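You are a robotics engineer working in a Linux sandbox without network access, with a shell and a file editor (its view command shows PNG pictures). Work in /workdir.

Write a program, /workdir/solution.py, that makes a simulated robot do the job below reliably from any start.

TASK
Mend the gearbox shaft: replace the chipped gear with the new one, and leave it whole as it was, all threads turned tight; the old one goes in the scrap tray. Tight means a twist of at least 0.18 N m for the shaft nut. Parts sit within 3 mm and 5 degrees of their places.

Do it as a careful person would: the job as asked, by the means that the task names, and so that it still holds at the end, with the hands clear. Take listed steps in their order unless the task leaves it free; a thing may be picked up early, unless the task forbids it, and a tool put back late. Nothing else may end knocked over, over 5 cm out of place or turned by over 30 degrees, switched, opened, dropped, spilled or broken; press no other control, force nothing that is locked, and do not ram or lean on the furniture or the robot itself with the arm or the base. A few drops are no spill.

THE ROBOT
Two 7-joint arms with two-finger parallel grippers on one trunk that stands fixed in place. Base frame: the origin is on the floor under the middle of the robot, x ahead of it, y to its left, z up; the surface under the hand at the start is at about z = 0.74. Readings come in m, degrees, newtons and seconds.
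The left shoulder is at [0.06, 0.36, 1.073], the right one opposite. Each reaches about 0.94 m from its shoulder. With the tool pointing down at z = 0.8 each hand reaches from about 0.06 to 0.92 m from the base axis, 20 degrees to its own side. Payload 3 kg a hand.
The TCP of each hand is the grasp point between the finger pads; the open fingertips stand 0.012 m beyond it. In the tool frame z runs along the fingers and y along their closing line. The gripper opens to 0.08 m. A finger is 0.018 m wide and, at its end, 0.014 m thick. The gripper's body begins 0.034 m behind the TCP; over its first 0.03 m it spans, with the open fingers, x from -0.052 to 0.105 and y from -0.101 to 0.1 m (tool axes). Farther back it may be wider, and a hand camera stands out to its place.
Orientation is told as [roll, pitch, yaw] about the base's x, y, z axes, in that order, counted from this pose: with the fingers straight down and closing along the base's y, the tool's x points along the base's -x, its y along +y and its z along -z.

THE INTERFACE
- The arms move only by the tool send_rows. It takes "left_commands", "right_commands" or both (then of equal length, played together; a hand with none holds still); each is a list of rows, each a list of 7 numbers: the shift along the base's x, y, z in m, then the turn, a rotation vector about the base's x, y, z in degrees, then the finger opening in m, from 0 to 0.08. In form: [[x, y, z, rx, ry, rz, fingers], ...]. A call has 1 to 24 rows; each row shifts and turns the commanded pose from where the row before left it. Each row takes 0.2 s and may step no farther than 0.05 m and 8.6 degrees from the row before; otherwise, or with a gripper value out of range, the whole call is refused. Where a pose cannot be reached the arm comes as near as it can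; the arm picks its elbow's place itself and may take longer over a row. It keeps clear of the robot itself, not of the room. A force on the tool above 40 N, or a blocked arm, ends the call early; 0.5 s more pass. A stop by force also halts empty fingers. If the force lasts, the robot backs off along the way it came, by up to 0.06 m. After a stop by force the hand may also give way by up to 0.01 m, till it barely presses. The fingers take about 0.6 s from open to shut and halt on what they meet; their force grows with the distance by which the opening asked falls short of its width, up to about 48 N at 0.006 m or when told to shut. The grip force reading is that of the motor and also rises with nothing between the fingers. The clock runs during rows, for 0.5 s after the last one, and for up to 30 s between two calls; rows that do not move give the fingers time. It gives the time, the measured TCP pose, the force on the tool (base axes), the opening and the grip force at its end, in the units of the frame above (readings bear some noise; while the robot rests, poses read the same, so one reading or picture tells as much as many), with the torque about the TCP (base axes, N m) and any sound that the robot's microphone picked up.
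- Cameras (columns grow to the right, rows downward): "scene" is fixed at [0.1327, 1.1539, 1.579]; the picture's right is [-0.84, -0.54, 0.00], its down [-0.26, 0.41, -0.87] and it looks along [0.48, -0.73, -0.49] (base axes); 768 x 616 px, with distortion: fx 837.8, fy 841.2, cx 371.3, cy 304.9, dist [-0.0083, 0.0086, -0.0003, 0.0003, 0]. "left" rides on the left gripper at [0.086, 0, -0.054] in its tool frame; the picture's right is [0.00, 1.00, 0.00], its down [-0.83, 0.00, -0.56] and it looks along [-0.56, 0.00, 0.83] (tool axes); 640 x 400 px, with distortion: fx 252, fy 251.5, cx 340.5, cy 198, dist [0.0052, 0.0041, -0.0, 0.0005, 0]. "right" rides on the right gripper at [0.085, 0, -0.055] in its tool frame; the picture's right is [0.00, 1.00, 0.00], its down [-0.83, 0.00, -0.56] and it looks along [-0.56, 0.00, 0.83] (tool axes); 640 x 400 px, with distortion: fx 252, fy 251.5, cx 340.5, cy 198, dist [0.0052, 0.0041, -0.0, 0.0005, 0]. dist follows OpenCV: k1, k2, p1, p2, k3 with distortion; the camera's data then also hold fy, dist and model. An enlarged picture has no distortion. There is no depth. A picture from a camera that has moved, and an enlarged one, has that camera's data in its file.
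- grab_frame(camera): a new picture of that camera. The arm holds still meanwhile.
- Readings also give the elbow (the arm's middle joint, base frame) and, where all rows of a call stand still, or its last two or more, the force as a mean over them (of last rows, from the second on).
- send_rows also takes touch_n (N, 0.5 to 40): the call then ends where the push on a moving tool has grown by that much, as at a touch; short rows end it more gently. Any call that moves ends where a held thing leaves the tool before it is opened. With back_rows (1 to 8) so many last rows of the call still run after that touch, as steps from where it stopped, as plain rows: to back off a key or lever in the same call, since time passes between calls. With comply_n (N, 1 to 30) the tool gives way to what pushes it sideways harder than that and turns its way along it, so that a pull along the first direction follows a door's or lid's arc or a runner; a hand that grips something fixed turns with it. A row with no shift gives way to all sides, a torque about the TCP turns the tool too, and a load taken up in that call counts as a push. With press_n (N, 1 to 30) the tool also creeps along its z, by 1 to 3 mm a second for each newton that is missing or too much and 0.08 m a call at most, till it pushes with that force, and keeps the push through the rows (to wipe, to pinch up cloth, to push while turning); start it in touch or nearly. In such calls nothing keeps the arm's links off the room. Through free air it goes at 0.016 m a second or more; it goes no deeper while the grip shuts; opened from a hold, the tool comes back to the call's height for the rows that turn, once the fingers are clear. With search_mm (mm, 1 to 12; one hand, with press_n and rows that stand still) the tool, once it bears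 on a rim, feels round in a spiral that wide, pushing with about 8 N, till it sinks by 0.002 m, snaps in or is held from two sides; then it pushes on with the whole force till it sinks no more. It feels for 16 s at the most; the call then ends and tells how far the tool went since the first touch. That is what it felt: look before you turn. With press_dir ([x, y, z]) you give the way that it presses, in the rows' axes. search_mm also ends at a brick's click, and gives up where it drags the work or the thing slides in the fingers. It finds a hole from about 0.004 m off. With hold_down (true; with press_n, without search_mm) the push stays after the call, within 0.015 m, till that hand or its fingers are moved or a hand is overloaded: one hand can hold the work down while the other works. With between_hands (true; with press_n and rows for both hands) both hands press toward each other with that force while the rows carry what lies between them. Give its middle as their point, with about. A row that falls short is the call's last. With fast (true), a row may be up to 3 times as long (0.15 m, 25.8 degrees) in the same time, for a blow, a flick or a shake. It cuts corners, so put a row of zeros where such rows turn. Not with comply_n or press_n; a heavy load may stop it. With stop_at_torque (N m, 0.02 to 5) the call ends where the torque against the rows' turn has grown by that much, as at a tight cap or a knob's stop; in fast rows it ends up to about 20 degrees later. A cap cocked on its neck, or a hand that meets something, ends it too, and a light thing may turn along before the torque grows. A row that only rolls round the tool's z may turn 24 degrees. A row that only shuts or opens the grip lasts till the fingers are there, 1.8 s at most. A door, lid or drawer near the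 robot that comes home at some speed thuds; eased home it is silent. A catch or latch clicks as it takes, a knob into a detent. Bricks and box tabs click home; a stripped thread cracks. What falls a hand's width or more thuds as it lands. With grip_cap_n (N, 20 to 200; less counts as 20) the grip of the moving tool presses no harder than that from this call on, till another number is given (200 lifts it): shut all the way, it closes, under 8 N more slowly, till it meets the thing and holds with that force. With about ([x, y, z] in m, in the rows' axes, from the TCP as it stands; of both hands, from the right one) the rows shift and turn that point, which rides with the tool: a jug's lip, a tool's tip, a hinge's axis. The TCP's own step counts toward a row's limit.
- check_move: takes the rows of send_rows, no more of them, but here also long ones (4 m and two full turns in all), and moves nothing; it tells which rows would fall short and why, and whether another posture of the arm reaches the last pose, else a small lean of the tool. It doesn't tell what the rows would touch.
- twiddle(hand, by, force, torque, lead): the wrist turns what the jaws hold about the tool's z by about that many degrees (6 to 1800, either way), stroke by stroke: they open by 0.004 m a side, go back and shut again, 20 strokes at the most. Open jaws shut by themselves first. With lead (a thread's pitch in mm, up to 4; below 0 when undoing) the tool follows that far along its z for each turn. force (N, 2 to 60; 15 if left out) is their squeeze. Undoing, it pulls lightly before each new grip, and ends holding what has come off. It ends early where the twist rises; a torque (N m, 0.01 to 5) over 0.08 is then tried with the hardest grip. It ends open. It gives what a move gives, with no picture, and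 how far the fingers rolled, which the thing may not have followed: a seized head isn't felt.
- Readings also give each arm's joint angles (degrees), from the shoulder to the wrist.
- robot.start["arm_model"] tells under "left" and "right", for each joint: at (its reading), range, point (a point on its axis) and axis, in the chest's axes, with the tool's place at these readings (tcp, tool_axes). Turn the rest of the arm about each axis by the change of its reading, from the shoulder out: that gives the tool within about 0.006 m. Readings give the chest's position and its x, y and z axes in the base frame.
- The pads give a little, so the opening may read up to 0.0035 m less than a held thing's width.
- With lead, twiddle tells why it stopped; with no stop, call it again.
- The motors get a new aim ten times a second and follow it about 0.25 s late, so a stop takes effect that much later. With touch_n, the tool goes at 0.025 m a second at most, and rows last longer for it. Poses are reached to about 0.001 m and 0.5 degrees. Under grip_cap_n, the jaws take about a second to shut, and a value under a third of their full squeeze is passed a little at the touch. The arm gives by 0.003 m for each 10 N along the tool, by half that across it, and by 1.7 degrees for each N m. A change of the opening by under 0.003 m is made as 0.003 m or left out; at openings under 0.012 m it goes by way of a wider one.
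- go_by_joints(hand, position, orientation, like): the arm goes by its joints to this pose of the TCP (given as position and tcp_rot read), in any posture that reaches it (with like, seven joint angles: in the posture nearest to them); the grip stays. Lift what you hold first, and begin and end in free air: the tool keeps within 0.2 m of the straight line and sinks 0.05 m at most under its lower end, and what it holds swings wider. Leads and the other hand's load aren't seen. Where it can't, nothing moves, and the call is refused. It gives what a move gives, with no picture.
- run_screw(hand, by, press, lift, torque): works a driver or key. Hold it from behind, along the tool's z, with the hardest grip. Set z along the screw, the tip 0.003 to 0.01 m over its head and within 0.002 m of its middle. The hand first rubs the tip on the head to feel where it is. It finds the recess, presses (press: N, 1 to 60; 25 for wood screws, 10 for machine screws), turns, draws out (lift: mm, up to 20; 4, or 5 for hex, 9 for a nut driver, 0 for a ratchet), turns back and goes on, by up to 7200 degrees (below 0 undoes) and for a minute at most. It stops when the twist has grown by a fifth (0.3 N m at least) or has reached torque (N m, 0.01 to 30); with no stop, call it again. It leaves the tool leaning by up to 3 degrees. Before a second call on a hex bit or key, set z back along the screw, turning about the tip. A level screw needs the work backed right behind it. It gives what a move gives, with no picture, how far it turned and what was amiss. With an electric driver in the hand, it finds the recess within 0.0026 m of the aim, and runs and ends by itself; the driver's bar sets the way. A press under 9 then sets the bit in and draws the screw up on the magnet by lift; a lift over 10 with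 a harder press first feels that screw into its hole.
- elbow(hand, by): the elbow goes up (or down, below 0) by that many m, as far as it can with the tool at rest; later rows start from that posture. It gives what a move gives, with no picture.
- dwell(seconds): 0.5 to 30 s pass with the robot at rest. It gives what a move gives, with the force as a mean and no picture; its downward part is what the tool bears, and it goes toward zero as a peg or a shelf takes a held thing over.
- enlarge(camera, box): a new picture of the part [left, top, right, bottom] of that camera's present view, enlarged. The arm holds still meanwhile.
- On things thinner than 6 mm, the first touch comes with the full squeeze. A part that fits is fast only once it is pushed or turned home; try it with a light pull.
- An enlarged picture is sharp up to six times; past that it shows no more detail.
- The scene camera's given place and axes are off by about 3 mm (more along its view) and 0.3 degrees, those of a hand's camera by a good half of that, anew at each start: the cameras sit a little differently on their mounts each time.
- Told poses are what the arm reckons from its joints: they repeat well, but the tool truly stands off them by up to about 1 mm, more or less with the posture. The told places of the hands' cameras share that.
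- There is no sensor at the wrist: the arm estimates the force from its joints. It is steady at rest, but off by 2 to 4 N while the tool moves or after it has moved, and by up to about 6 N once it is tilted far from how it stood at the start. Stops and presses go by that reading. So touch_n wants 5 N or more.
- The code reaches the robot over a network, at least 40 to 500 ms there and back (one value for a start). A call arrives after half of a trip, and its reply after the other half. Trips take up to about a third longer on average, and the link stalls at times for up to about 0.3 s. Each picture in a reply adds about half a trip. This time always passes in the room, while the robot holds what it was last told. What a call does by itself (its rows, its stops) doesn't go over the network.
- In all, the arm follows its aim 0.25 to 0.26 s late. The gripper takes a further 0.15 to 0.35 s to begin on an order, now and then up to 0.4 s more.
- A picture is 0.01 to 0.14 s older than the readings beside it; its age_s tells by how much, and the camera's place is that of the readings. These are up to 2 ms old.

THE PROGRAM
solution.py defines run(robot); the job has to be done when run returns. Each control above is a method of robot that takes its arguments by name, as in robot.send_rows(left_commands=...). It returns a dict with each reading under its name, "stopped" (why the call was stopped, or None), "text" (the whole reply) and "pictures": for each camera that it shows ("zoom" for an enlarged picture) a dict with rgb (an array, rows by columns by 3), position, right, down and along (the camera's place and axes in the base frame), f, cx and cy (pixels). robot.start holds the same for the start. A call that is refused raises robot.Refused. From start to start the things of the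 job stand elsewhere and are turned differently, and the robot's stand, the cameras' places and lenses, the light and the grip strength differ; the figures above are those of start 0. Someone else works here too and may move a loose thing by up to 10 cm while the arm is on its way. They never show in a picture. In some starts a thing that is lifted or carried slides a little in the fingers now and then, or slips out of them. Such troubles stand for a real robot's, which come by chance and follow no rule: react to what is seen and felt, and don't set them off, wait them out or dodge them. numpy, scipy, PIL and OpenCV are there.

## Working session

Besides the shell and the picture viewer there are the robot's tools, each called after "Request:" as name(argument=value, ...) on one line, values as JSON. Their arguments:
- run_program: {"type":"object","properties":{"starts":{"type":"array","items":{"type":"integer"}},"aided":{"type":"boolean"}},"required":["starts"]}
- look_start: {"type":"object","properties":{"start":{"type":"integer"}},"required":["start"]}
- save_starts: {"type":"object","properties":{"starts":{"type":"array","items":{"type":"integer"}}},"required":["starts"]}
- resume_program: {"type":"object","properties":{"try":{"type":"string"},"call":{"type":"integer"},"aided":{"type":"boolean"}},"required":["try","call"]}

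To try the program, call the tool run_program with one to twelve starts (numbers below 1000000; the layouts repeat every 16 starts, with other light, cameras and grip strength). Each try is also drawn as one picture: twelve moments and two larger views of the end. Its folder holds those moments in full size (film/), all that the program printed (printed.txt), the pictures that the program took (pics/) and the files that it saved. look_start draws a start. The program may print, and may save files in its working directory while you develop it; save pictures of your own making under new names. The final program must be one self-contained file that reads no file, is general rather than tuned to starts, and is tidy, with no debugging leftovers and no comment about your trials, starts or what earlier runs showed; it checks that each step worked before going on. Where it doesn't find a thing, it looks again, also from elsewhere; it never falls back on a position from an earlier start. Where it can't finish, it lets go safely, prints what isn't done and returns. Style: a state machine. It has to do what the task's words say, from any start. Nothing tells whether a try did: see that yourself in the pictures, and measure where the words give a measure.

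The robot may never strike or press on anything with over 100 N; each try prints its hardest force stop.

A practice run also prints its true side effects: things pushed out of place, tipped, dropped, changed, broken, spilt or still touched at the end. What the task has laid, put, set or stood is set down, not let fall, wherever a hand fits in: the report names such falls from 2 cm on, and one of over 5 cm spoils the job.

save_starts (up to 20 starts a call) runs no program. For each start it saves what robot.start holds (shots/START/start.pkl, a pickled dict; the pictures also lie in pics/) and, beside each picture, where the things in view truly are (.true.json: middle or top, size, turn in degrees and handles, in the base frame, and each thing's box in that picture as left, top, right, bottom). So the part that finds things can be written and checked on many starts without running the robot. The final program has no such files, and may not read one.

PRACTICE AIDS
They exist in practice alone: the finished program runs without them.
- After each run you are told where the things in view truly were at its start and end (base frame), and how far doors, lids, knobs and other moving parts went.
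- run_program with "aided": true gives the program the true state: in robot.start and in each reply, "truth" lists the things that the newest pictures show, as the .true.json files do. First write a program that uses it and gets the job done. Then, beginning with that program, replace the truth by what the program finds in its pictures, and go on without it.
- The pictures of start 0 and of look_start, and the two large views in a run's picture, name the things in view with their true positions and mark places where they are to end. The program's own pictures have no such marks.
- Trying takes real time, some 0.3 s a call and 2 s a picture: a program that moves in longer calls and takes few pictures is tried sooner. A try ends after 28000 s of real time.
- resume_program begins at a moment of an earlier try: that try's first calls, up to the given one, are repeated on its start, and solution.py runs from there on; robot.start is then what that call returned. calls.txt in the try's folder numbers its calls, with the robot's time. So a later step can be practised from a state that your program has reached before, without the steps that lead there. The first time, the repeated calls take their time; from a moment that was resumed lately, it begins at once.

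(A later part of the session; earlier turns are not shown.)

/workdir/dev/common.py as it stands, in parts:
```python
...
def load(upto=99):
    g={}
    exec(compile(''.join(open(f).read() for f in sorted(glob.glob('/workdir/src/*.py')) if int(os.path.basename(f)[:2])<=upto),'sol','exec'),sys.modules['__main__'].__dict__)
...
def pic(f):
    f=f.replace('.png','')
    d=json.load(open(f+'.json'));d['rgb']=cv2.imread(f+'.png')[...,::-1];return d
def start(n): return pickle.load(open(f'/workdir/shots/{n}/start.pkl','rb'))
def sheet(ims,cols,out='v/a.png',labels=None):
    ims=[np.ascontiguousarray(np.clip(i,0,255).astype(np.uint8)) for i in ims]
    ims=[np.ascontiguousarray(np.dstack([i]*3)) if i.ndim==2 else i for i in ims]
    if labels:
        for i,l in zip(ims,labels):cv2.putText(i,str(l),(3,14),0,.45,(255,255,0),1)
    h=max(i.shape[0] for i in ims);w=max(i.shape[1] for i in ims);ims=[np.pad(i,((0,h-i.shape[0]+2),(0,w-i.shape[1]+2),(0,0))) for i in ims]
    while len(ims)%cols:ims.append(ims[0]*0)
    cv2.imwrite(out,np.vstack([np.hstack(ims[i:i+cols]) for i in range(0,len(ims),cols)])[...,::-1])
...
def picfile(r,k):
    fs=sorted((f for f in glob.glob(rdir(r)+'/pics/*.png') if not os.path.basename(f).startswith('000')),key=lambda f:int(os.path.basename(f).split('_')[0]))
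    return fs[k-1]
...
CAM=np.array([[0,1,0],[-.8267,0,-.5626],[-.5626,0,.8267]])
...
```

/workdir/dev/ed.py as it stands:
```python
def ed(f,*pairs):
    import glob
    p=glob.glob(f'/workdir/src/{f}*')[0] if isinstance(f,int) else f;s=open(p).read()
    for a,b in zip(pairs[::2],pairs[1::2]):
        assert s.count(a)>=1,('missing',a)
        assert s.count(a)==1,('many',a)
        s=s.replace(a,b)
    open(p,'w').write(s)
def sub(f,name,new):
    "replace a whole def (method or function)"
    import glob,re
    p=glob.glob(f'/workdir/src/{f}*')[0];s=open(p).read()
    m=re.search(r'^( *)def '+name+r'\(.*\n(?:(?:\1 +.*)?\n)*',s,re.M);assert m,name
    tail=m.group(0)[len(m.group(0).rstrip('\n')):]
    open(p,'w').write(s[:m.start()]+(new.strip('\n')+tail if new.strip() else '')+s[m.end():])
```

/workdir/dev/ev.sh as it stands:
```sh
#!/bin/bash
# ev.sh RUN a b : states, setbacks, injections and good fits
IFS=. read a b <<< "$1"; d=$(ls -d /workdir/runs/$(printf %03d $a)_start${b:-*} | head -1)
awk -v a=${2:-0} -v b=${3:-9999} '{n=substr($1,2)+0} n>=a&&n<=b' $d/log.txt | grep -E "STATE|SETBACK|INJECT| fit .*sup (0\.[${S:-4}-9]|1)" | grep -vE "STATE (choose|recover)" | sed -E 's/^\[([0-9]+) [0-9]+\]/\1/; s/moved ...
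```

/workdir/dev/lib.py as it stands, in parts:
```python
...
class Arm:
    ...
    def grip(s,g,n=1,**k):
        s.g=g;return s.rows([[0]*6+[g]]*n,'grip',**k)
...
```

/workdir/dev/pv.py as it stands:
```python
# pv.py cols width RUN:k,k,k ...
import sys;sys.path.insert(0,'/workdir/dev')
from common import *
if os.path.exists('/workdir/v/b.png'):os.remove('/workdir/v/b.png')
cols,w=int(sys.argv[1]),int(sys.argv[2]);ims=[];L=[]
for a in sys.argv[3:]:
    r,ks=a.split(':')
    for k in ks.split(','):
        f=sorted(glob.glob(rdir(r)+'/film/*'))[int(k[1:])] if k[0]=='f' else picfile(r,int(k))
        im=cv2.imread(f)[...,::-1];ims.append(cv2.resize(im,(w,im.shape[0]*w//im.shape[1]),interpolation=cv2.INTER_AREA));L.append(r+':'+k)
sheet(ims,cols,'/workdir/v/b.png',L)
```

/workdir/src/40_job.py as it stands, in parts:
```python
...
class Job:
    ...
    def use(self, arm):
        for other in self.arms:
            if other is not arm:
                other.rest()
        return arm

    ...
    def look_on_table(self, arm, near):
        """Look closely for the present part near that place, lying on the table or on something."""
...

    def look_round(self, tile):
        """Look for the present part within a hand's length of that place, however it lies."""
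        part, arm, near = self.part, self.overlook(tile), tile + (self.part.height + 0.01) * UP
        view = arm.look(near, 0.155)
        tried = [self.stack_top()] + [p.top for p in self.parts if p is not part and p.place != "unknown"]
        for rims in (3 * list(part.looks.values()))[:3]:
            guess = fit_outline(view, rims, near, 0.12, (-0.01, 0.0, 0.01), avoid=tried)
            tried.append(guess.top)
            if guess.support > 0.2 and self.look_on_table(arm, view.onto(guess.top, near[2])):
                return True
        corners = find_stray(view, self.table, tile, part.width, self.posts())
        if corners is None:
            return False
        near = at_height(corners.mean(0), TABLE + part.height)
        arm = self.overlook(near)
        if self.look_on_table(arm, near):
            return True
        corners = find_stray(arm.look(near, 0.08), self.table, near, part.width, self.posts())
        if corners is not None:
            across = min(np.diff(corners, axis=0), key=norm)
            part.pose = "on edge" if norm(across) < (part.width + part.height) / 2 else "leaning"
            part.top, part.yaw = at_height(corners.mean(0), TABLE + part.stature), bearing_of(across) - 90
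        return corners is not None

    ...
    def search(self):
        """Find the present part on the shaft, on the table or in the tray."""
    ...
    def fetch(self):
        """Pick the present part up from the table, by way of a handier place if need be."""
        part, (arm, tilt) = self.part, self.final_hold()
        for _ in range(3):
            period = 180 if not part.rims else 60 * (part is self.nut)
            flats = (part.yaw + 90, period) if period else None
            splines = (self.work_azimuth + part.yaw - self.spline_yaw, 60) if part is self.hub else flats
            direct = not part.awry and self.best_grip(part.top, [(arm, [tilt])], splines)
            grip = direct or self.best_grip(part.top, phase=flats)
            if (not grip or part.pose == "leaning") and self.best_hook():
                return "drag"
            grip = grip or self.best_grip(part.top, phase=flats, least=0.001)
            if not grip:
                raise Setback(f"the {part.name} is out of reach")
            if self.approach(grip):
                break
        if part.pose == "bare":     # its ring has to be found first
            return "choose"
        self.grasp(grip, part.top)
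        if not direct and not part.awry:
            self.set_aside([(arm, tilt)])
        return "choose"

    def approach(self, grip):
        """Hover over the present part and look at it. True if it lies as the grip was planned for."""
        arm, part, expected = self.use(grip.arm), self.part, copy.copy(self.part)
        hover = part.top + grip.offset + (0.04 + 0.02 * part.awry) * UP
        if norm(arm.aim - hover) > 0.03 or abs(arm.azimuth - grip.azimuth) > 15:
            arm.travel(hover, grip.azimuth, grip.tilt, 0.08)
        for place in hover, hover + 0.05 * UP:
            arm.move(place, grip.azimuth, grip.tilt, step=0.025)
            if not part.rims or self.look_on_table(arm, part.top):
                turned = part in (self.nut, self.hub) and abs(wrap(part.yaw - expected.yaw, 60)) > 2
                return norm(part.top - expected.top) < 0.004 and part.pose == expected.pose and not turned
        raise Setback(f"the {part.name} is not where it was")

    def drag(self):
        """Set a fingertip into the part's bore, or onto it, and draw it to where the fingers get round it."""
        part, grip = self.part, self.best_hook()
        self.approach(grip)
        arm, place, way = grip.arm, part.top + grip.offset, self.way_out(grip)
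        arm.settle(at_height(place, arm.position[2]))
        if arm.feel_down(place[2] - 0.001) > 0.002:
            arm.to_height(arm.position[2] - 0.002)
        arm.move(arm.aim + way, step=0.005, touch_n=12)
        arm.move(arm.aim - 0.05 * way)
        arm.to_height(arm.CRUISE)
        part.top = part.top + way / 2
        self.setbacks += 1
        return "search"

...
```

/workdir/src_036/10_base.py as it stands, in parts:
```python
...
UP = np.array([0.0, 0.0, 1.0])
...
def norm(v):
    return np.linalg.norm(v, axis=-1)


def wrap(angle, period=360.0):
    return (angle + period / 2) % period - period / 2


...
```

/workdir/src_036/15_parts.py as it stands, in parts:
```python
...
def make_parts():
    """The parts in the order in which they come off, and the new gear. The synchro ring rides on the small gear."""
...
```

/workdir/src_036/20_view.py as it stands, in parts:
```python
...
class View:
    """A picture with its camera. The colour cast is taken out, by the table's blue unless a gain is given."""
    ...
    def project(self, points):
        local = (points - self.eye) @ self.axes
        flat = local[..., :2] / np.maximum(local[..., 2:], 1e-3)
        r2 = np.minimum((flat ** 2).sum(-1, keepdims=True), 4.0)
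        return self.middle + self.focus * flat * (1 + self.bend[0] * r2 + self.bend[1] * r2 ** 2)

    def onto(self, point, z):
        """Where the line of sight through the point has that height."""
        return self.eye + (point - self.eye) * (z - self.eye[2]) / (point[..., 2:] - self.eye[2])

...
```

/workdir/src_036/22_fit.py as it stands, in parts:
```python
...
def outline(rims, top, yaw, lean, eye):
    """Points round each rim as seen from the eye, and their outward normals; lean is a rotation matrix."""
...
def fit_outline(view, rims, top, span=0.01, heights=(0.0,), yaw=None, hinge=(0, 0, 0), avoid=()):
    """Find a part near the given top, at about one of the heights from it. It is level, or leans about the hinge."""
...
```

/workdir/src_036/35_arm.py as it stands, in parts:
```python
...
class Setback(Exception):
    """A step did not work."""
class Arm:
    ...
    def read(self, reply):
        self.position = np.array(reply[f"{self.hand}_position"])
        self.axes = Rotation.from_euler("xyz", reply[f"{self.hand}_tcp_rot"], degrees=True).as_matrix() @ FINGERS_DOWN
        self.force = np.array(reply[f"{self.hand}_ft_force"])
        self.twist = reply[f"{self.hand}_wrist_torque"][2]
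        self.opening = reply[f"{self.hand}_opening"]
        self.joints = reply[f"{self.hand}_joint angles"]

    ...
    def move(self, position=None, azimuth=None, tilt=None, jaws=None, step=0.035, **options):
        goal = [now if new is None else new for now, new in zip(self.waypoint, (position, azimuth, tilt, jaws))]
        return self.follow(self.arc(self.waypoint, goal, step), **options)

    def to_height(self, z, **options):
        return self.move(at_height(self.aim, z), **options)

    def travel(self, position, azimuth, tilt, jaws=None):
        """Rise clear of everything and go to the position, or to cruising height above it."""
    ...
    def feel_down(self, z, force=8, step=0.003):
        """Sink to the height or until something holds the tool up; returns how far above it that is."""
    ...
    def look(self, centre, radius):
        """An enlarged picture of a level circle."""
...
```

```bash
cd /workdir && cat > dev/sup.py <<'E'
import sys,glob,re,collections
import numpy as np
D=collections.defaultdict(dict)
for b in sys.argv[1:]:
    for f in sorted(glob.glob(f'runs/{int(b):03d}_*/log.txt')):
        st=None;run=b+'.'+re.search(r'start(\d+)',f)[1];hand=''
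        for l in open(f):
            m=re.search(r'STATE (\w+)',l)
            if m: st=m[1]
            m=re.search(r'\]\s+\. ([lr]) ',l)
            if m: hand=m[1]
            m=re.search(r'fit #(\d+) ([a-z ]+) \[.*sup ([\d.]+)/([\d.]+)',l)
            if m:
                k=(run,int(m[1]),hand);v=(float(m[3]),float(m[4]))
                d=D[st,m[2]]
                if k not in d or sum(v)>sum(d[k]): d[k]=v
for (st,p),d in sorted(D.items()):
    o=sorted(d.items(),key=lambda kv:kv[1])
    print(f'{st:9s}{p:14s} n={len(o):3d} med {np.median([v[0] for _,v in o]):.2f} |',' '.join(f'{r}#{k}{h}:{v[0]:.2f}/{v[1]:.2f}' for (r,k,h),v in o[:4]))
E
python dev/sup.py 36 37 38
```

```text
drag     chipped gear   n=  1 med 0.52 | 37.2008#27l:0.52/0.39
drag     new gear       n= 11 med 0.87 | 38.31011#32l:0.82/0.71 38.31011#26l:0.83/0.70 37.2003#27l:0.85/0.75 38.31005#30l:0.86/0.73
fetch    ball bearing   n= 37 med 1.00 | 36.100#35l:1.00/1.00 36.101#40l:1.00/1.00 36.103#35l:1.00/1.00 36.105#37r:1.00/1.00
fetch    chipped gear   n= 62 med 0.70 | 36.99#21r:0.01/0.00 36.99#22r:0.02/0.00 37.2008#23r:0.06/0.04 37.2008#22r:0.07/0.04
fetch    new gear       n= 60 med 0.94 | 37.2014#28l:0.03/0.00 38.31003#29l:0.03/0.00 37.2006#27l:0.04/0.00 37.2006#28l:0.04/0.00
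fetch    shaft nut      n= 39 med 0.72 | 38.31009#39l:0.00/0.00 38.31009#38l:0.10/0.05 38.31010#40l:0.55/0.52 38.31006#40l:0.57/0.41
fetch    small gear     n= 36 med 0.95 | 36.101#36l:0.81/0.70 38.31001#33r:0.88/0.86 36.105#33r:0.90/0.80 36.107#31l:0.92/0.84
fetch    spacer         n= 41 med 0.77 | 36.98#32l:0.06/0.05 36.98#31l:0.07/0.07 37.2007#29l:0.69/0.59 37.2010#30l:0.71/0.59
fetch    synchro hub    n= 42 med 0.88 | 36.96#35l:0.00/0.00 38.31007#34l:0.00/0.00 38.31007#33l:0.02/0.00 36.96#34l:0.04/0.00
park     ball bearing   n= 35 med 1.00 | 36.100#16l:1.00/1.00 36.101#15l:1.00/1.00 36.103#16l:1.00/1.00 36.105#15r:1.00/1.00
park     shaft nut      n= 36 med 0.85 | 37.2000#15l:0.73/0.59 38.31010#14l:0.75/0.64 36.111#23l:0.76/0.70 36.110#15l:0.77/0.64
park     small gear     n= 36 med 0.87 | 37.2007#19l:0.79/0.59 36.103#19l:0.80/0.61 38.31002#20l:0.80/0.61 36.96#19l:0.81/0.62
park     spacer         n= 36 med 0.82 | 36.109#19l:0.68/0.41 37.2007#20l:0.68/0.46 38.31002#21l:0.69/0.46 37.2010#19l:0.69/0.54
park     synchro hub    n= 36 med 0.85 | 36.100#18l:0.72/0.61 38.31002#17l:0.76/0.70 38.31005#17l:0.79/0.71 36.109#17l:0.79/0.73
press    ball bearing   n= 35 med 1.00 | 36.100#37l:1.00/1.00 36.101#42l:1.00/1.00 36.103#37l:1.00/1.00 36.105#39r:1.00/1.00
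pull_off synchro hub    n= 36 med 1.00 | 38.31010#16l:0.61/0.21 37.2000#17l:0.63/0.27 38.31012#17l:0.63/0.27 37.2005#16l:0.67/0.34
scrap    chipped gear   n= 64 med 0.86 | 36.101#23r:0.72/0.52 38.31001#20r:0.77/0.57 36.97#23r:0.78/0.57 36.100#23r:0.78/0.61
screw    shaft nut      n= 35 med 0.93 | 37.2000#40l:0.89/0.82 38.31010#42l:0.89/0.82 38.31012#40l:0.89/0.82 38.31006#45l:0.89/0.84
search   ball bearing   n=  4 med 0.97 | 37.2015#40l:0.92/0.91 37.2008#15l:0.94/0.93 37.2008#16l:1.00/1.00 37.2015#41l:1.00/1.00
search   chipped gear   n=134 med 0.65 | 36.110#23r:0.09/0.00 37.2006#24r:0.12/0.02 37.2010#24r:0.15/0.04 37.2014#23r:0.17/0.12
search   new gear       n=111 med 0.72 | 36.111#16l:0.00/0.00 36.111#17l:0.02/0.00 36.111#12l:0.04/0.00 36.111#11l:0.08/0.07
search   shaft nut      n=  6 med 0.70 | 38.31009#40l:0.40/0.04 37.2015#46l:0.51/0.45 38.31006#41l:0.52/0.00 38.31006#42l:0.88/0.75
search   small gear     n=  2 med 0.64 | 36.101#34l:0.53/0.45 36.101#35l:0.75/0.70
search   spacer         n= 10 med 0.77 | 38.31010#29l:0.54/0.34 36.98#33l:0.68/0.57 36.98#29l:0.72/0.68 37.2003#35l:0.74/0.68
search   synchro hub    n= 23 med 0.53 | 38.31005#46l:0.25/0.05 38.31005#44l:0.30/0.21 38.31005#42l:0.31/0.23 38.31005#40l:0.32/0.21
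sight    ball bearing   n=144 med 0.64 | 37.2003#7l:0.61/0.61 37.2005#7l:0.61/0.61 37.2012#7l:0.61/0.61 38.31002#7l:0.61/0.61
slide_on ball bearing   n= 35 med 1.00 | 38.31010#38l:0.99/0.98 36.100#36l:1.00/1.00 36.101#41l:1.00/1.00 36.103#36l:1.00/1.00
slide_on new gear       n= 35 med 0.97 | 38.31010#27l:0.96/0.91 36.110#27l:0.96/0.93 36.97#28l:0.96/0.93 36.98#27l:0.96/0.93
slide_on shaft nut      n= 36 med 0.88 | 36.103#39l:0.74/0.61 36.100#39l:0.76/0.64 37.2008#48l:0.79/0.68 36.101#44l:0.79/0.70
slide_on small gear     n= 35 med 0.90 | 36.101#37l:0.73/0.46 37.2015#36l:0.73/0.46 36.107#32l:0.84/0.68 38.31006#34l:0.84/0.68
slide_on spacer         n= 35 med 0.88 | 37.2000#30l:0.71/0.70 36.105#32r:0.76/0.70 37.2007#30l:0.78/0.64 37.2012#30l:0.79/0.61
slide_on synchro hub    n= 35 med 0.92 | 36.101#39l:0.89/0.82 36.103#34l:0.89/0.82 36.100#34l:0.90/0.84 38.31006#36l:0.90/0.84
survey   ball bearing   n= 36 med 1.00 | 36.100#3l:1.00/1.00 36.101#3l:1.00/1.00 36.103#3l:1.00/1.00 36.105#3r:1.00/1.00
unscrew  shaft nut      n= 36 med 0.94 | 37.2000#14l:0.89/0.84 38.31010#13l:0.89/0.84 38.31012#14l:0.89/0.84 38.31005#13l:0.91/0.84
```

```bash
cd /workdir && sed -i 's/o\[:4\]/o[:int(__import__("os").environ.get("N",4))]/' dev/sup.py && N=62 python dev/sup.py 36 37 38 | grep -E "^(fetch|drag) +chipped|^pull_off" | fold -w 220; S=1 dev/ev.sh 37.2008 150 260 | head -60
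```

```text
drag     chipped gear   n=  1 med 0.52 | 37.2008#27l:0.52/0.39
fetch    chipped gear   n= 62 med 0.70 | 36.99#21r:0.01/0.00 36.99#22r:0.02/0.00 37.2008#23r:0.06/0.04 37.2008#22r:0.07/0.04 37.2015#23r:0.07/0.05 37.2015#22r:0.10/0.05 38.31002#47r:0.40/0.25 38.31002#35r:0.42/0.21 38.31
002#50r:0.43/0.23 38.31002#32r:0.43/0.29 38.31002#29r:0.43/0.30 38.31002#26r:0.44/0.36 38.31002#77r:0.45/0.29 38.31002#59r:0.45/0.32 38.31002#71r:0.46/0.30 38.31002#74r:0.46/0.32 38.31002#41r:0.46/0.36 38.31002#62r:0.47/
0.34 38.31002#65r:0.47/0.34 38.31002#53r:0.47/0.36 38.31002#38r:0.48/0.34 38.31002#68r:0.48/0.34 38.31002#44r:0.48/0.36 38.31002#56r:0.50/0.32 38.31002#23r:0.51/0.36 38.31002#80r:0.51/0.38 36.99#29l:0.67/0.66 36.97#22r:0
.68/0.48 37.2006#21r:0.70/0.46 38.31003#23r:0.70/0.52 36.109#25r:0.70/0.61 38.31003#22r:0.71/0.54 36.109#21r:0.71/0.59 38.31008#22r:0.71/0.70 38.31005#21r:0.72/0.71 37.2005#21r:0.74/0.54 36.101#22r:0.74/0.68 37.2008#31r:
0.74/0.73 38.31004#22r:0.75/0.50 36.96#22r:0.75/0.73 37.2012#22r:0.76/0.62 37.2010#21r:0.78/0.66 38.31012#22r:0.79/0.66 36.103#22r:0.79/0.77 36.111#30r:0.79/0.77 36.99#31r:0.79/0.79 36.96#23r:0.80/0.75 37.2000#22r:0.81/0
.71 36.99#30l:0.81/0.73 36.107#22r:0.81/0.77 36.100#22r:0.81/0.80 38.31010#21r:0.82/0.77 36.98#21r:0.82/0.79 38.31005#25r:0.83/0.79 37.2003#21r:0.83/0.80 38.31009#22r:0.83/0.80 38.31007#22r:0.85/0.73 37.2007#22r:0.85/0.7
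7 37.2003#22r:0.85/0.80 38.31011#21r:0.86/0.75 37.2013#21r:0.86/0.79 37.2015#26r:0.88/0.80
pull_off synchro hub    n= 36 med 1.00 | 38.31010#16l:0.61/0.21 37.2000#17l:0.63/0.27 38.31012#17l:0.63/0.27 37.2005#16l:0.67/0.34 36.96#17l:0.92/0.84 38.31006#17l:0.96/0.91 36.98#16l:0.96/0.93 36.99#16l:0.97/0.95 36.100
#17l:0.98/0.96 36.110#17l:0.98/0.96 37.2007#17l:0.98/0.96 36.103#17l:0.99/0.98 36.105#16r:0.99/0.98 37.2003#16l:0.99/0.98 38.31005#16l:0.99/0.98 36.101#16l:1.00/1.00 36.107#17l:1.00/1.00 36.109#16l:1.00/1.00 36.111#25l:1
.00/1.00 36.97#17l:1.00/1.00 37.2006#16l:1.00/1.00 37.2008#17l:1.00/1.00 37.2009#16r:1.00/1.00 37.2010#16l:1.00/1.00 37.2012#17l:1.00/1.00 37.2013#16l:1.00/1.00 37.2014#17l:1.00/1.00 37.2015#17l:1.00/1.00 38.31001#16r:1.
00/1.00 38.31002#16l:1.00/1.00 38.31003#17l:1.00/1.00 38.31004#17l:1.00/1.00 38.31007#17l:1.00/1.00 38.31008#17l:1.00/1.00 38.31009#17l:1.00/1.00 38.31011#16l:1.00/1.00
153 pull_off spacer
159 park spacer
161 fit #20 [0.6345 0.2802 0.7883] sup 0.80/0.68 
164 pull_off chipped gear
169 scrap chipped gear
171 fit #21 [0.7397 0.01 0.7967] sup 0.84/0.68 
174 fetch chipped gear
180 SETBACK the chipped gear is not where it was
182 search chipped gear
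187 fit #25 [0.7835 -0.0178 0.7739] sup 0.46/0.30 
188 fit #26 [0.7851 -0.0206 0.7602] sup 0.79/0.68 
188 fit #26 [0.7851 -0.0206 0.7602] sup 0.78/0.64 
188 fit #26 [0.7851 -0.0207 0.7602] sup 0.83/0.66 
188 fit #26 [0.7851 -0.0206 0.7602] sup 0.79/0.66 
188 fit #26 [0.7844 -0.0201 0.7662] sup 0.66/0.41 
188 fit #26 [0.7846 -0.0202 0.7716] sup 0.54/0.45 
188 fit #26 [0.7846 -0.0202 0.7713] sup 0.53/0.45 
188 fit #26 [0.7844 -0.0201 0.7663] sup 0.67/0.43 
188 fetch chipped gear
188 drag chipped gear
191 fit #27 [0.7835 -0.0207 0.7608] sup 0.51/0.38 
191 fit #27 [0.7835 -0.0207 0.7608] sup 0.51/0.38 
191 fit #27 [0.7841 -0.0202 0.762 ] sup 0.52/0.39 
191 fit #27 [0.7836 -0.0206 0.761 ] sup 0.49/0.38 
191 fit #27 [0.7827 -0.0213 0.7592] sup 0.43/0.21 
191 fit #27 [0.7827 -0.0213 0.7592] sup 0.43/0.21 
191 fit #27 [0.7853 -0.0185 0.7655] sup 0.49/0.29 
191 fit #27 [0.7827 -0.0216 0.7586] sup 0.43/0.18 
196 search chipped gear
202 fit #29 [0.7373 0.0271 0.7733] sup 0.39/0.32 
203 fit #30 [0.7363 0.0265 0.7596] sup 0.77/0.54 
203 fit #30 [0.7363 0.0265 0.7595] sup 0.77/0.54 
203 fit #30 [0.7363 0.0265 0.7596] sup 0.77/0.54 
203 fit #30 [0.7363 0.0265 0.7594] sup 0.77/0.54 
203 fit #30 [0.7367 0.0262 0.7662] sup 0.71/0.41 
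203 fit #30 [0.7362 0.0266 0.7694] sup 0.67/0.64 
203 fit #30 [0.7369 0.0261 0.7696] sup 0.69/0.38 
203 fit #30 [0.7367 0.0262 0.7662] sup 0.71/0.41 
203 fetch chipped gear
207 fit #31 [0.7344 0.0256 0.7632] sup 0.74/0.73 
207 fit #31 [0.7344 0.0256 0.7632] sup 0.74/0.73 
207 fit #31 [0.7344 0.0256 0.7633] sup 0.71/0.71 
207 fit #31 [0.7352 0.0251 0.762 ] sup 0.40/0.32 
207 fit #31 [0.7367 0.0238 0.7665] sup 0.50/0.25 
207 fit #31 [0.7367 0.0238 0.7665] sup 0.50/0.25 
207 fit #31 [0.7362 0.0242 0.7659] sup 0.55/0.34 
207 fit #31 [0.7352 0.025 0.7644] sup 0.54/0.32 
211 scrap chipped gear
213 fit #32 [0.8187 -0.132 0.803 ] sup 0.81/0.64 
218 search chipped gear
222 fit #34 [0.8171 -0.1293 0.7809] sup 0.44/0.32 
223 fit #35 [0.8173 -0.1305 0.7636] sup 0.63/0.38 
223 fit #35 [0.8171 -0.1298 0.7787] sup 0.48/0.30 
223 fit #35 [0.8174 -0.1305 0.7653] sup 0.87/0.73 
223 fit #35 [0.8173 -0.1305 0.7636] sup 0.63/0.38 
223 fit #35 [0.8173 -0.1306 0.7708] sup 0.63/0.38 
223 fit #35 [0.8173 -0.1306 0.7728] sup 0.63/0.38 
223 fit #35 [0.8174 -0.1306 0.774 ] sup 0.86/0.71 
223 fit #35 [0.8173 -0.1306 0.7728] sup 0.63/0.38 
223 fetch new gear
```

```bash
cd /workdir && cat dev/common.py; cat dev/ed.py; cat build.sh
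```

```text
import glob,json,pickle,os,sys,re
def load(upto=99):
    g={}
    exec(compile(''.join(open(f).read() for f in sorted(glob.glob('/workdir/src/*.py')) if int(os.path.basename(f)[:2])<=upto),'sol','exec'),sys.modules['__main__'].__dict__)
import numpy as np,cv2
np.set_printoptions(precision=4,suppress=True,linewidth=200)
def pic(f):
    f=f.replace('.png','')
    d=json.load(open(f+'.json'));d['rgb']=cv2.imread(f+'.png')[...,::-1];return d
def start(n): return pickle.load(open(f'/workdir/shots/{n}/start.pkl','rb'))
def sheet(ims,cols,out='v/a.png',labels=None):
    ims=[np.ascontiguousarray(np.clip(i,0,255).astype(np.uint8)) for i in ims]
    ims=[np.ascontiguousarray(np.dstack([i]*3)) if i.ndim==2 else i for i in ims]
    if labels:
        for i,l in zip(ims,labels):cv2.putText(i,str(l),(3,14),0,.45,(255,255,0),1)
    h=max(i.shape[0] for i in ims);w=max(i.shape[1] for i in ims);ims=[np.pad(i,((0,h-i.shape[0]+2),(0,w-i.shape[1]+2),(0,0))) for i in ims]
    while len(ims)%cols:ims.append(ims[0]*0)
    cv2.imwrite(out,np.vstack([np.hstack(ims[i:i+cols]) for i in range(0,len(ims),cols)])[...,::-1])
def rdir(r):
    a,_,b=str(r).partition('.');return sorted(glob.glob(f'/workdir/runs/{int(a):03d}_start{b or "*"}'))[0]
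def picfile(r,k):
    fs=sorted((f for f in glob.glob(rdir(r)+'/pics/*.png') if not os.path.basename(f).startswith('000')),key=lambda f:int(os.path.basename(f).split('_')[0]))
    return fs[k-1]
def mount(r):
    m=re.search(r'mount \[(.*?)\]',open(rdir(r)+'/log.txt').read());return np.array(m.group(1).split(),float)/1000
CAM=np.array([[0,1,0],[-.8267,0,-.5626],[-.5626,0,.8267]])
def RV(r,k,m=None):
    v=sys.modules['__main__'].View(pic(picfile(r,k)));v.eye=v.eye+v.axes@CAM@(mount(m or r));return v
def job_at(r,call):
    import io,zlib,base64
    G=sys.modules['__main__'].__dict__
    class U(pickle.Unpickler):
        def persistent_load(s,k):return None if k=='robot' else G[k]
    l=[l for l in open(rdir(r)+'/states.txt') if l.startswith(f'{call} ')][0]
    j=G['Job'].__new__(G['Job']);j.__dict__.update(U(io.BytesIO(zlib.decompress(base64.b64decode(l.split()[3])))).load());return j
def ed(f,*pairs):
    import glob
    p=glob.glob(f'/workdir/src/{f}*')[0] if isinstance(f,int) else f;s=open(p).read()
    for a,b in zip(pairs[::2],pairs[1::2]):
        assert s.count(a)>=1,('missing',a)
        assert s.count(a)==1,('many',a)
        s=s.replace(a,b)
    open(p,'w').write(s)
def sub(f,name,new):
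    "replace a whole def (method or function)"
    import glob,re
    p=glob.glob(f'/workdir/src/{f}*')[0];s=open(p).read()
    m=re.search(r'^( *)def '+name+r'\(.*\n(?:(?:\1 +.*)?\n)*',s,re.M);assert m,name
    tail=m.group(0)[len(m.group(0).rstrip('\n')):]
    open(p,'w').write(s[:m.start()]+(new.strip('\n')+tail if new.strip() else '')+s[m.end():])
#!/bin/bash
cd /workdir; cat src/*.py > solution.py; for f in "$@"; do cat dev/$f.py >> solution.py; done; python dev/lint.py; python -m py_compile solution.py && wc -l solution.py
```

```bash
cd /workdir && cat > /tmp/t1.py <<'E'
import sys;sys.path.insert(0,'/workdir/dev')
from common import *
load()
old=make_parts()[5];ims=[]
for k in (23,47):
    v=View(pic(picfile('38.31002',k)))
    print(v.eye, v.size)
    best=[]
    for z in np.arange(.757,.768,.0015):
        top=v.onto(np.array([.605 if k==23 else .608,.13,.7623]),z)
        for yaw in np.arange(8)*45/28:
            s=fit_outline(v,old.looks['flat'],top,0.02 if k==47 else .006,yaw=yaw);best.append((s.support,s.weakest,z,yaw,s))
    best.sort(key=lambda b:-b[0])
    for b in best[:6]:print(k,np.round(b[:4],3),b[4].top)
    s=best[0][4];P,_=outline(old.looks['flat'],s.top,s.yaw,np.eye(3),v.eye)
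    im=v.rgb.copy()
    for p in v.project(P).reshape(-1,2):cv2.circle(im,tuple(int(x) for x in p),2,(0,255,0),-1)
    ims.append(im)
sheet(ims,2)
E
python /tmp/t1.py
```

```text
[0.6889 0.1326 0.8556] [640 397]
23 [ 0.812  0.768  0.766 11.25 ] [0.6068 0.1298 0.7673]
23 [0.804 0.696 0.767 9.643] [0.607  0.1299 0.7676]
23 [ 0.804  0.768  0.767 11.25 ] [0.6068 0.1298 0.7674]
23 [0.777 0.661 0.766 0.   ] [0.6071 0.1298 0.7676]
23 [0.741 0.625 0.767 0.   ] [0.607  0.1298 0.7676]
23 [0.607 0.321 0.767 1.607] [0.6076 0.1298 0.7683]
[0.7174 0.1089 0.8545] [640 397]
47 [0.348 0.268 0.767 4.821] [0.635  0.1389 0.7659]
47 [0.33  0.214 0.764 9.643] [0.6332 0.1378 0.7645]
47 [0.304 0.161 0.767 1.607] [0.6352 0.1384 0.7662]
47 [0.277 0.179 0.767 0.   ] [0.6362 0.1382 0.7671]
47 [0.268 0.143 0.767 3.214] [0.6377 0.1375 0.7693]
47 [0.232 0.161 0.763 4.821] [0.6311 0.1383 0.7629]
```

View /workdir/v/a.png

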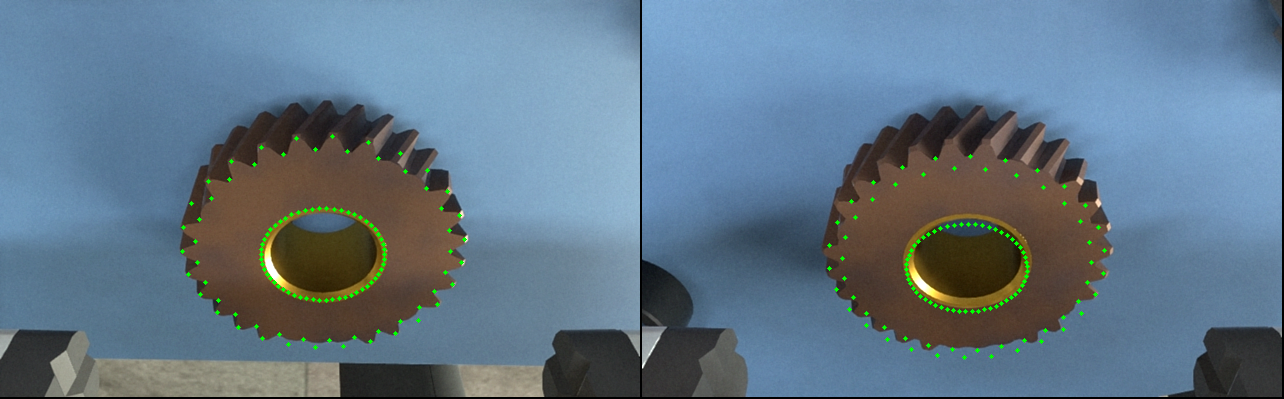

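```bash
cd /workdir && cat > /tmp/t2.py <<'E'
import sys;sys.path.insert(0,'/workdir/dev')
from common import *
M={}
for f in sorted(glob.glob('runs/0[23]*/log.txt')):
    m=re.search(r'mount \[(.*?)\] (\w+)',open(f).read())
    if m:M[re.search(r'start(\d+)',f)[1]]=CAM@np.array(m[1].split(),float)
A=np.array(list(M.values()));print(len(A),A.mean(0),A.std(0),A.min(0),A.max(0));print(np.sort(A[:,2]).round(1))
E
python /tmp/t2.py; for r in 36 37 38; do for f in runs/0${r}_*/log.txt; do awk '/STATE /{st=$4} / \. r /{h="r"} / \. l /{h="l"} /fit #/ && st=="scrap" && h=="r" {print FILENAME, $0}' $f; done; done | sed -e 's/runs.//; s/.log.txt.*moved//' | cut -c1-70 | paste - - 
```

```text
52 [1.3018 0.288  0.1806] [1.204  1.2877 2.0667] [-2.0722 -3.4849 -4.2753] [4.5429 3.2439 5.2574]
[-4.3 -3.4 -3.1 -2.9 -2.9 -2.6 -2.4 -1.7 -1.7 -1.6 -1.5 -1.4 -1.4 -1.2 -1.  -1.  -0.9 -0.8 -0.6 -0.5 -0.4 -0.3 -0.2 -0.2 -0.1  0.   0.1  0.2  0.6  0.8  0.8  0.8  1.   1.   1.   1.1  1.1  1.2  1.2
  1.2  1.3  1.4  1.5  1.6  2.4  2.8  3.5  3.5  3.6  4.   4.5  5.3]
036_start100 [ 1.2 -1.7  2.5] yaw 0.0 lean 0.0 sup 0.78/0.61 	036_start101 [ 0.4 -0.9 -0.4] yaw 4.8 lean 0.0 sup 0.72/0.52 
036_start103 [ 1.9 -0.   1.9] yaw 8.0 lean 0.0 sup 0.89/0.79 	036_start105 [-0.6  0.   0.3] yaw 6.4 lean 0.0 sup 0.79/0.61 
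036_start107 [-2.1 -0.1 -1.5] yaw 6.4 lean 0.0 sup 0.88/0.77 	036_start109 [-0.5  0.4 -0.8] yaw 1.6 lean 0.0 sup 0.83/0.66 
036_start111 [-1.8 -1.3  0.2] yaw 11.2 lean 0.0 sup 0.88/0.75 	036_start96 [-0.1 -1.3  1.4] yaw 0.0 lean 0.0 sup 0.85/0.70 
036_start97 [ 0.1 -0.8  2.3] yaw 3.2 lean 0.0 sup 0.78/0.57 	036_start98 [-0.2 -0.8  0.7] yaw 11.2 lean 0.0 sup 0.88/0.77 
036_start99 [ 1.7 -0.2  2. ] yaw 8.0 lean 0.0 sup 0.90/0.80 	037_start2000 [-0.6  0.5  1.2] yaw 0.0 lean 0.0 sup 0.88/0.75 
037_start2003 [-1.  -2.2  0.4] yaw 9.6 lean 0.0 sup 0.86/0.71 	037_start2005 [-1.  -0.3 -0.2] yaw 11.2 lean 0.0 sup 0.86/0.71 
037_start2006 [-1.5 -0.5  0.5] yaw 3.2 lean 0.0 sup 0.84/0.68 	037_start2007 [ 0.9 -0.6  1.5] yaw 9.6 lean 0.0 sup 0.90/0.80 
037_start2008 [ 0.  -1.4  2.2] yaw 6.4 lean 0.0 sup 0.81/0.64 	037_start2009 [0.9 0.3 0.9] yaw 6.4 lean 0.0 sup 0.79/0.57 
037_start2010 [-0.4  0.7  0.3] yaw 8.0 lean 0.0 sup 0.79/0.61 	037_start2012 [-1.5  1.  -1.2] yaw 6.4 lean 0.0 sup 0.84/0.68 
037_start2013 [ 0.2 -0.   0.1] yaw 3.2 lean 0.0 sup 0.88/0.75 	037_start2015 [-0.5 -1.7  1. ] yaw 1.6 lean 0.0 sup 0.91/0.82 
038_start31001 [ 1.1 -0.2  1.7] yaw 6.4 lean 0.0 sup 0.77/0.57 	038_start31003 [-0.5 -1.7  1.6] yaw 0.0 lean 0.0 sup 0.85/0.70 
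038_start31004 [-0.5  0.8  0.1] yaw 8.0 lean 0.0 sup 0.79/0.61 	038_start31005 [-0.5  0.5 -0.2] yaw 9.6 lean 0.0 sup 0.85/0.70 
038_start31007 [-2.1  0.1 -1. ] yaw 1.6 lean 0.0 sup 0.85/0.70 	038_start31008 [ 1.2 -0.6  2.1] yaw 6.4 lean 0.0 sup 0.85/0.70 
038_start31009 [ 0.1 -0.1  1.8] yaw 9.6 lean 0.0 sup 0.86/0.71 	038_start31010 [-0.1  0.5  1.2] yaw 3.2 lean 0.0 sup 0.88/0.77 
038_start31011 [-1.  -0.8  1.2] yaw 3.2 lean 0.0 sup 0.88/0.75 	038_start31012 [ 0.3 -1.6  2.1] yaw 0.0 lean 0.0 sup 0.91/0.82 
```

```bash
cd /workdir && cp -r src src_038 && cat > /tmp/e.py <<'E'
import sys;sys.path.insert(0,'/workdir/dev')
from ed import *
sub(40,'approach','''
    def approach(self, grip):
        """Hover over the present part and look at it. True if it lies as the grip was planned for."""
        arm, part, expected = self.use(grip.arm), self.part, copy.copy(self.part)
        hover = part.top + grip.offset + (0.04 + 0.02 * part.awry) * UP
        if norm(arm.aim - hover) > 0.03 or abs(arm.azimuth - grip.azimuth) > 15:
            arm.travel(hover, grip.azimuth, grip.tilt, 0.08)
        arm.move(hover, grip.azimuth, grip.tilt, step=0.025)
        if not part.rims:
            return True
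        if not arm.mount_error.any():
            self.gauge_camera(arm)
        if not self.look_on_table(arm, expected.top) or part.pose != expected.pose:
            arm.to_height(arm.CRUISE)
            if not self.look_on_table(arm, expected.top):
                raise Setback(f"the {part.name} is not where it was")
        turned = part in (self.nut, self.hub) and abs(wrap(part.yaw - expected.yaw, 60)) > 2
        return norm(part.top - expected.top) < 0.004 and part.pose == expected.pose and not turned
''')
ed(40,'''    def look_round(self, tile):''','''    def gauge_camera(self, arm):
        """Find how far the camera sits off its told place along its view, from the present part's known height."""
        part, view = self.part, arm.look(self.part.top, 0.055)
        seen = fit_outline(view, part.rims, part.top, 0.015, np.linspace(-0.0075, 0.0075, 7))
        if seen.support > 0.6:
            arm.mount_error = arm.axes.T @ (view.onto(seen.top, part.top[2]) - seen.top)

    def look_round(self, tile):''',
'''        if arm.feel_down(place[2] - 0.001) > 0.002:
''','''        if arm.feel_down(place[2] - 0.001 - 0.005 * part.awry) > 0.002:
''')
E
python /tmp/e.py && python dev/rs.py '38.31002:149' && cat dev/rs.py
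```

```text
1515 solution.py
038_start31002 149 fetch chipped_gear
# rs.py RUN : list ; rs.py [+devfile] RUN:CALL[:code] ...
import sys,subprocess;sys.path.insert(0,'/workdir/dev')
from common import *
A=sys.argv[1:]
if ':' not in A[-1]:
    for r in A:print(r,';'.join(' '.join(l.split()[:3]) for l in open(rdir(r)+'/states.txt')))
    sys.exit()
subprocess.run(['/workdir/build.sh','hooks']+[a[1:] for a in A if a[0]=='+'])
for a in A:
    if a[0]=='+':continue
    r,c,*act=a.split(':',2);l=[l for l in open(rdir(r)+'/states.txt') if l.startswith(c+' ')][0].strip()
    open('/workdir/solution.py','a').write(f'_RESUME.append(({l!r}, {"".join(act)!r}))\n');print(os.path.basename(rdir(r)),*l.split()[:3])
```

Request:
resume_program(try="038_start31002", call=149)

```text
start 31002: the program ran to its end; ended at 569 s after 150 calls; force stops 0; side effects: none; picture: runs/039_start31002/film.png
truly, at the start (base frame, m): large gear middle [0.77, 0.17, 0.778], turned -90.0 degrees; brass synchro ring middle [0.77, 0.17, 0.785], turned -90.0 degrees; synchro hub middle [0.77, 0.17, 0.795], turned -90.0 degrees; brass synchro ring middle [0.77, 0.17, 0.805], turned -90.0 degrees; new gear middle [0.665, 0.041, 0.751], turned -10.0 degrees; black spacer middle [0.77, 0.17, 0.831], turned -90.0 degrees; small gear middle [0.77, 0.17, 0.849], turned -90.0 degrees; brass synchro ring middle [0.77, 0.17, 0.856], turned -90.0 degrees; synchro hub middle [0.77, 0.17, 0.866], turned -90.0 degrees; ball bearing middle [0.77, 0.17, 0.88], turned -90.0 degrees; shaft nut middle [0.77, 0.17, 0.895], turned -90.0 degrees; chipped gear middle [0.77, 0.17, 0.813], turned -90.0 degrees; scrap tray top [0.82, -0.13, 0.744], turned -90.0 degrees; scrap tray middle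 [0.82, -0.13, 0.755], turned -90.0 degrees
truly, at the end (base frame, m): large gear middle [0.77, 0.17, 0.778], turned -90.0 degrees; brass synchro ring middle [0.77, 0.17, 0.785], turned -90.0 degrees; synchro hub middle [0.77, 0.17, 0.795], turned -90.0 degrees; brass synchro ring middle [0.77, 0.17, 0.805], turned -90.0 degrees; new gear middle [0.77, 0.17, 0.813], turned 5.0 degrees; black spacer middle [0.77, 0.17, 0.831], turned -86.0 degrees; small gear middle [0.77, 0.17, 0.849], turned -85.0 degrees; brass synchro ring middle [0.77, 0.17, 0.856], turned -85.0 degrees; synchro hub middle [0.77, 0.17, 0.866], turned -90.0 degrees; ball bearing middle [0.77, 0.17, 0.88], turned -95.0 degrees; shaft nut middle [0.77, 0.17, 0.895], turned -70.0 degrees; chipped gear middle [0.823, -0.132, 0.755], turned -143.0 degrees; scrap tray top [0.82, -0.13, 0.744], turned -90.0 degrees; top left locker door middle [0.804, -0.651, 1.357], turned to 0.0 degrees (shut 0.0, open 105.0); leaflet middle [0.911, 0.539, 0.873], turned -92.0 degrees
truly, parts that move: top left locker door turns from 0 (shut) to 105 (open) degrees: 0 at the start, 0 to 0 on the way, 0 at the end
Done
calls 299 sim 569 real 252
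```

```bash
cd /workdir && grep -E "fit #(2[34]) " runs/039_start31002/log.txt | head -5; grep -E "fit #[12] " runs/039_start31002/log.txt | cut -c1-150| head -4;  S=1 dev/ev.sh 38.31006 170 400 | awk '{k=$1" "$2" "$3; if(k!=p)print; p=k}' | cut -c1-100
```

```text
[153 297]  fit #1 chipped gear [0.6068 0.13   0.7672] moved [ 1.8 -0.   4.9] yaw 11.2 lean 0.0 sup 0.81/0.77 
[154 297]  fit #2 chipped gear [0.6025 0.13   0.7629] moved [-2.5 -0.   0.6] yaw 11.2 lean 0.0 sup 0.80/0.77 
[154 297]  fit #2 chipped gear [0.6025 0.13   0.7629] moved [-2.5 -0.   0.6] yaw 11.2 lean 0.0 sup 0.80/0.77 
[154 297]  fit #2 chipped gear [0.6025 0.13   0.7629] moved [-4.5 -0.1 -1.6] yaw 11.2 lean 0.0 sup 0.81/0.80 
170 fit #28 [0.6762 -0.1339 0.7595] sup 0.89/0.79 
170 fetch new gear
173 fit #29 [0.6757 -0.1334 0.7621] sup 0.92/0.84 
176 slide_on new gear
179 fit #30 [0.82 0.1197 0.9314] sup 0.98/0.96 
184 fetch spacer
187 fit #31 [0.6801 0.176 0.7526] sup 0.78/0.57 
190 slide_on spacer
193 fit #32 [0.8194 0.1206 0.9227] sup 0.89/0.86 
198 fetch small gear
201 fit #33 [0.8151 0.2958 0.7617] sup 0.95/0.89 
205 slide_on small gear
208 fit #34 [0.8199 0.1199 0.9308] sup 0.84/0.68 
213 fetch synchro hub
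216 fit #35 [0.8453 0.4006 0.7573] sup 0.88/0.84 
219 slide_on synchro hub
222 fit #36 [0.8195 0.1201 0.9263] sup 0.90/0.84 
226 fetch ball bearing
229 fit #37 [0.6653 0.2806 0.7543] sup 1.00/1.00 
232 slide_on ball bearing
235 fit #38 [0.8197 0.1196 0.9243] sup 1.00/1.00 
239 press ball bearing
244 fit #39 [0.8209 0.1203 0.8869] sup 1.00/1.00 
244 fetch shaft nut
247 fit #40 [0.7408 0.3704 0.7533] sup 0.56/0.39 
251 slide_on shaft nut
252 SETBACK the shaft nut is not in the fingers
254 search shaft nut
256 fit #41 [0.752 0.3395 0.759 ] sup 0.52/0.00 
257 fit #42 [0.7516 0.3393 0.7525] sup 0.87/0.73 
257 fetch shaft nut
260 fit #43 [0.7508 0.3384 0.7524] sup 0.80/0.71 
264 slide_on shaft nut
268 fit #44 [0.8201 0.1208 0.9219] sup 0.86/0.84 
272 screw shaft nut
314 fit #45 [0.8203 0.1201 0.9016] sup 0.89/0.84 
314 finish shaft nut
```

```bash
cd /workdir && grep "fit #.*shaft nut" runs/038_start31006/log.txt | head -2; python dev/pv.py 3 420 38.31006:13,14,40,45,44,43
```

```text
[33 62]  fit #14 shaft nut [0.8202 0.1201 0.9017] moved [0.2 0.3 0.7] yaw 30.3 lean 0.0 sup 0.92/0.84 
[85 163]  fit #15 shaft nut [0.7396 0.3705 0.7874] moved [ 0.3  0.4 -1.9] yaw 126.5 lean 0.5 sup 0.79/0.75 
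```

View /workdir/v/b.png

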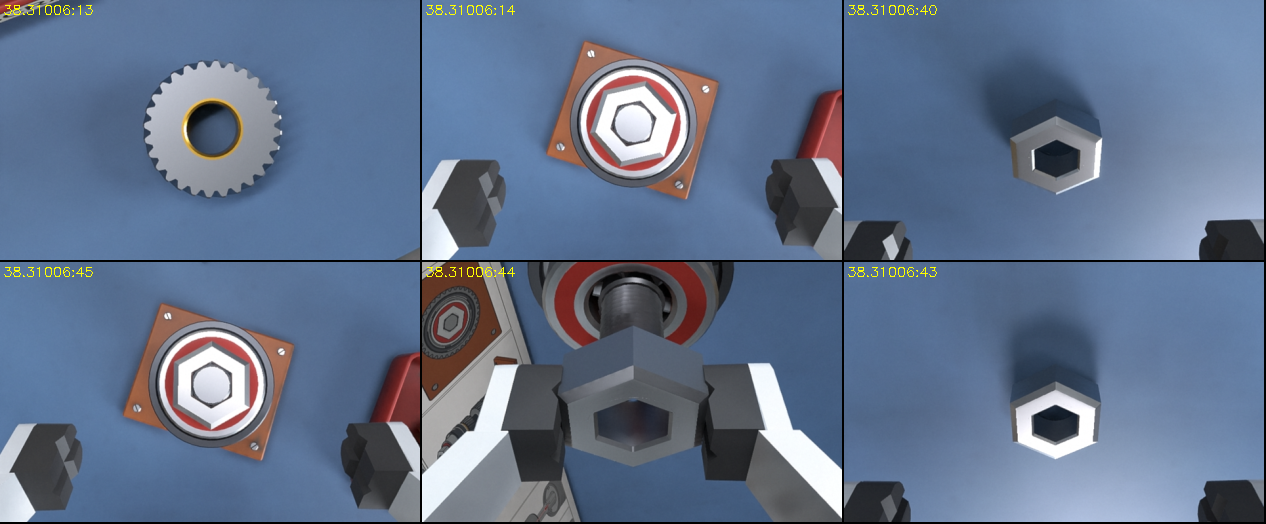

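```bash
cd /workdir && ./build.sh hooks
```

```text
1515 solution.py
```

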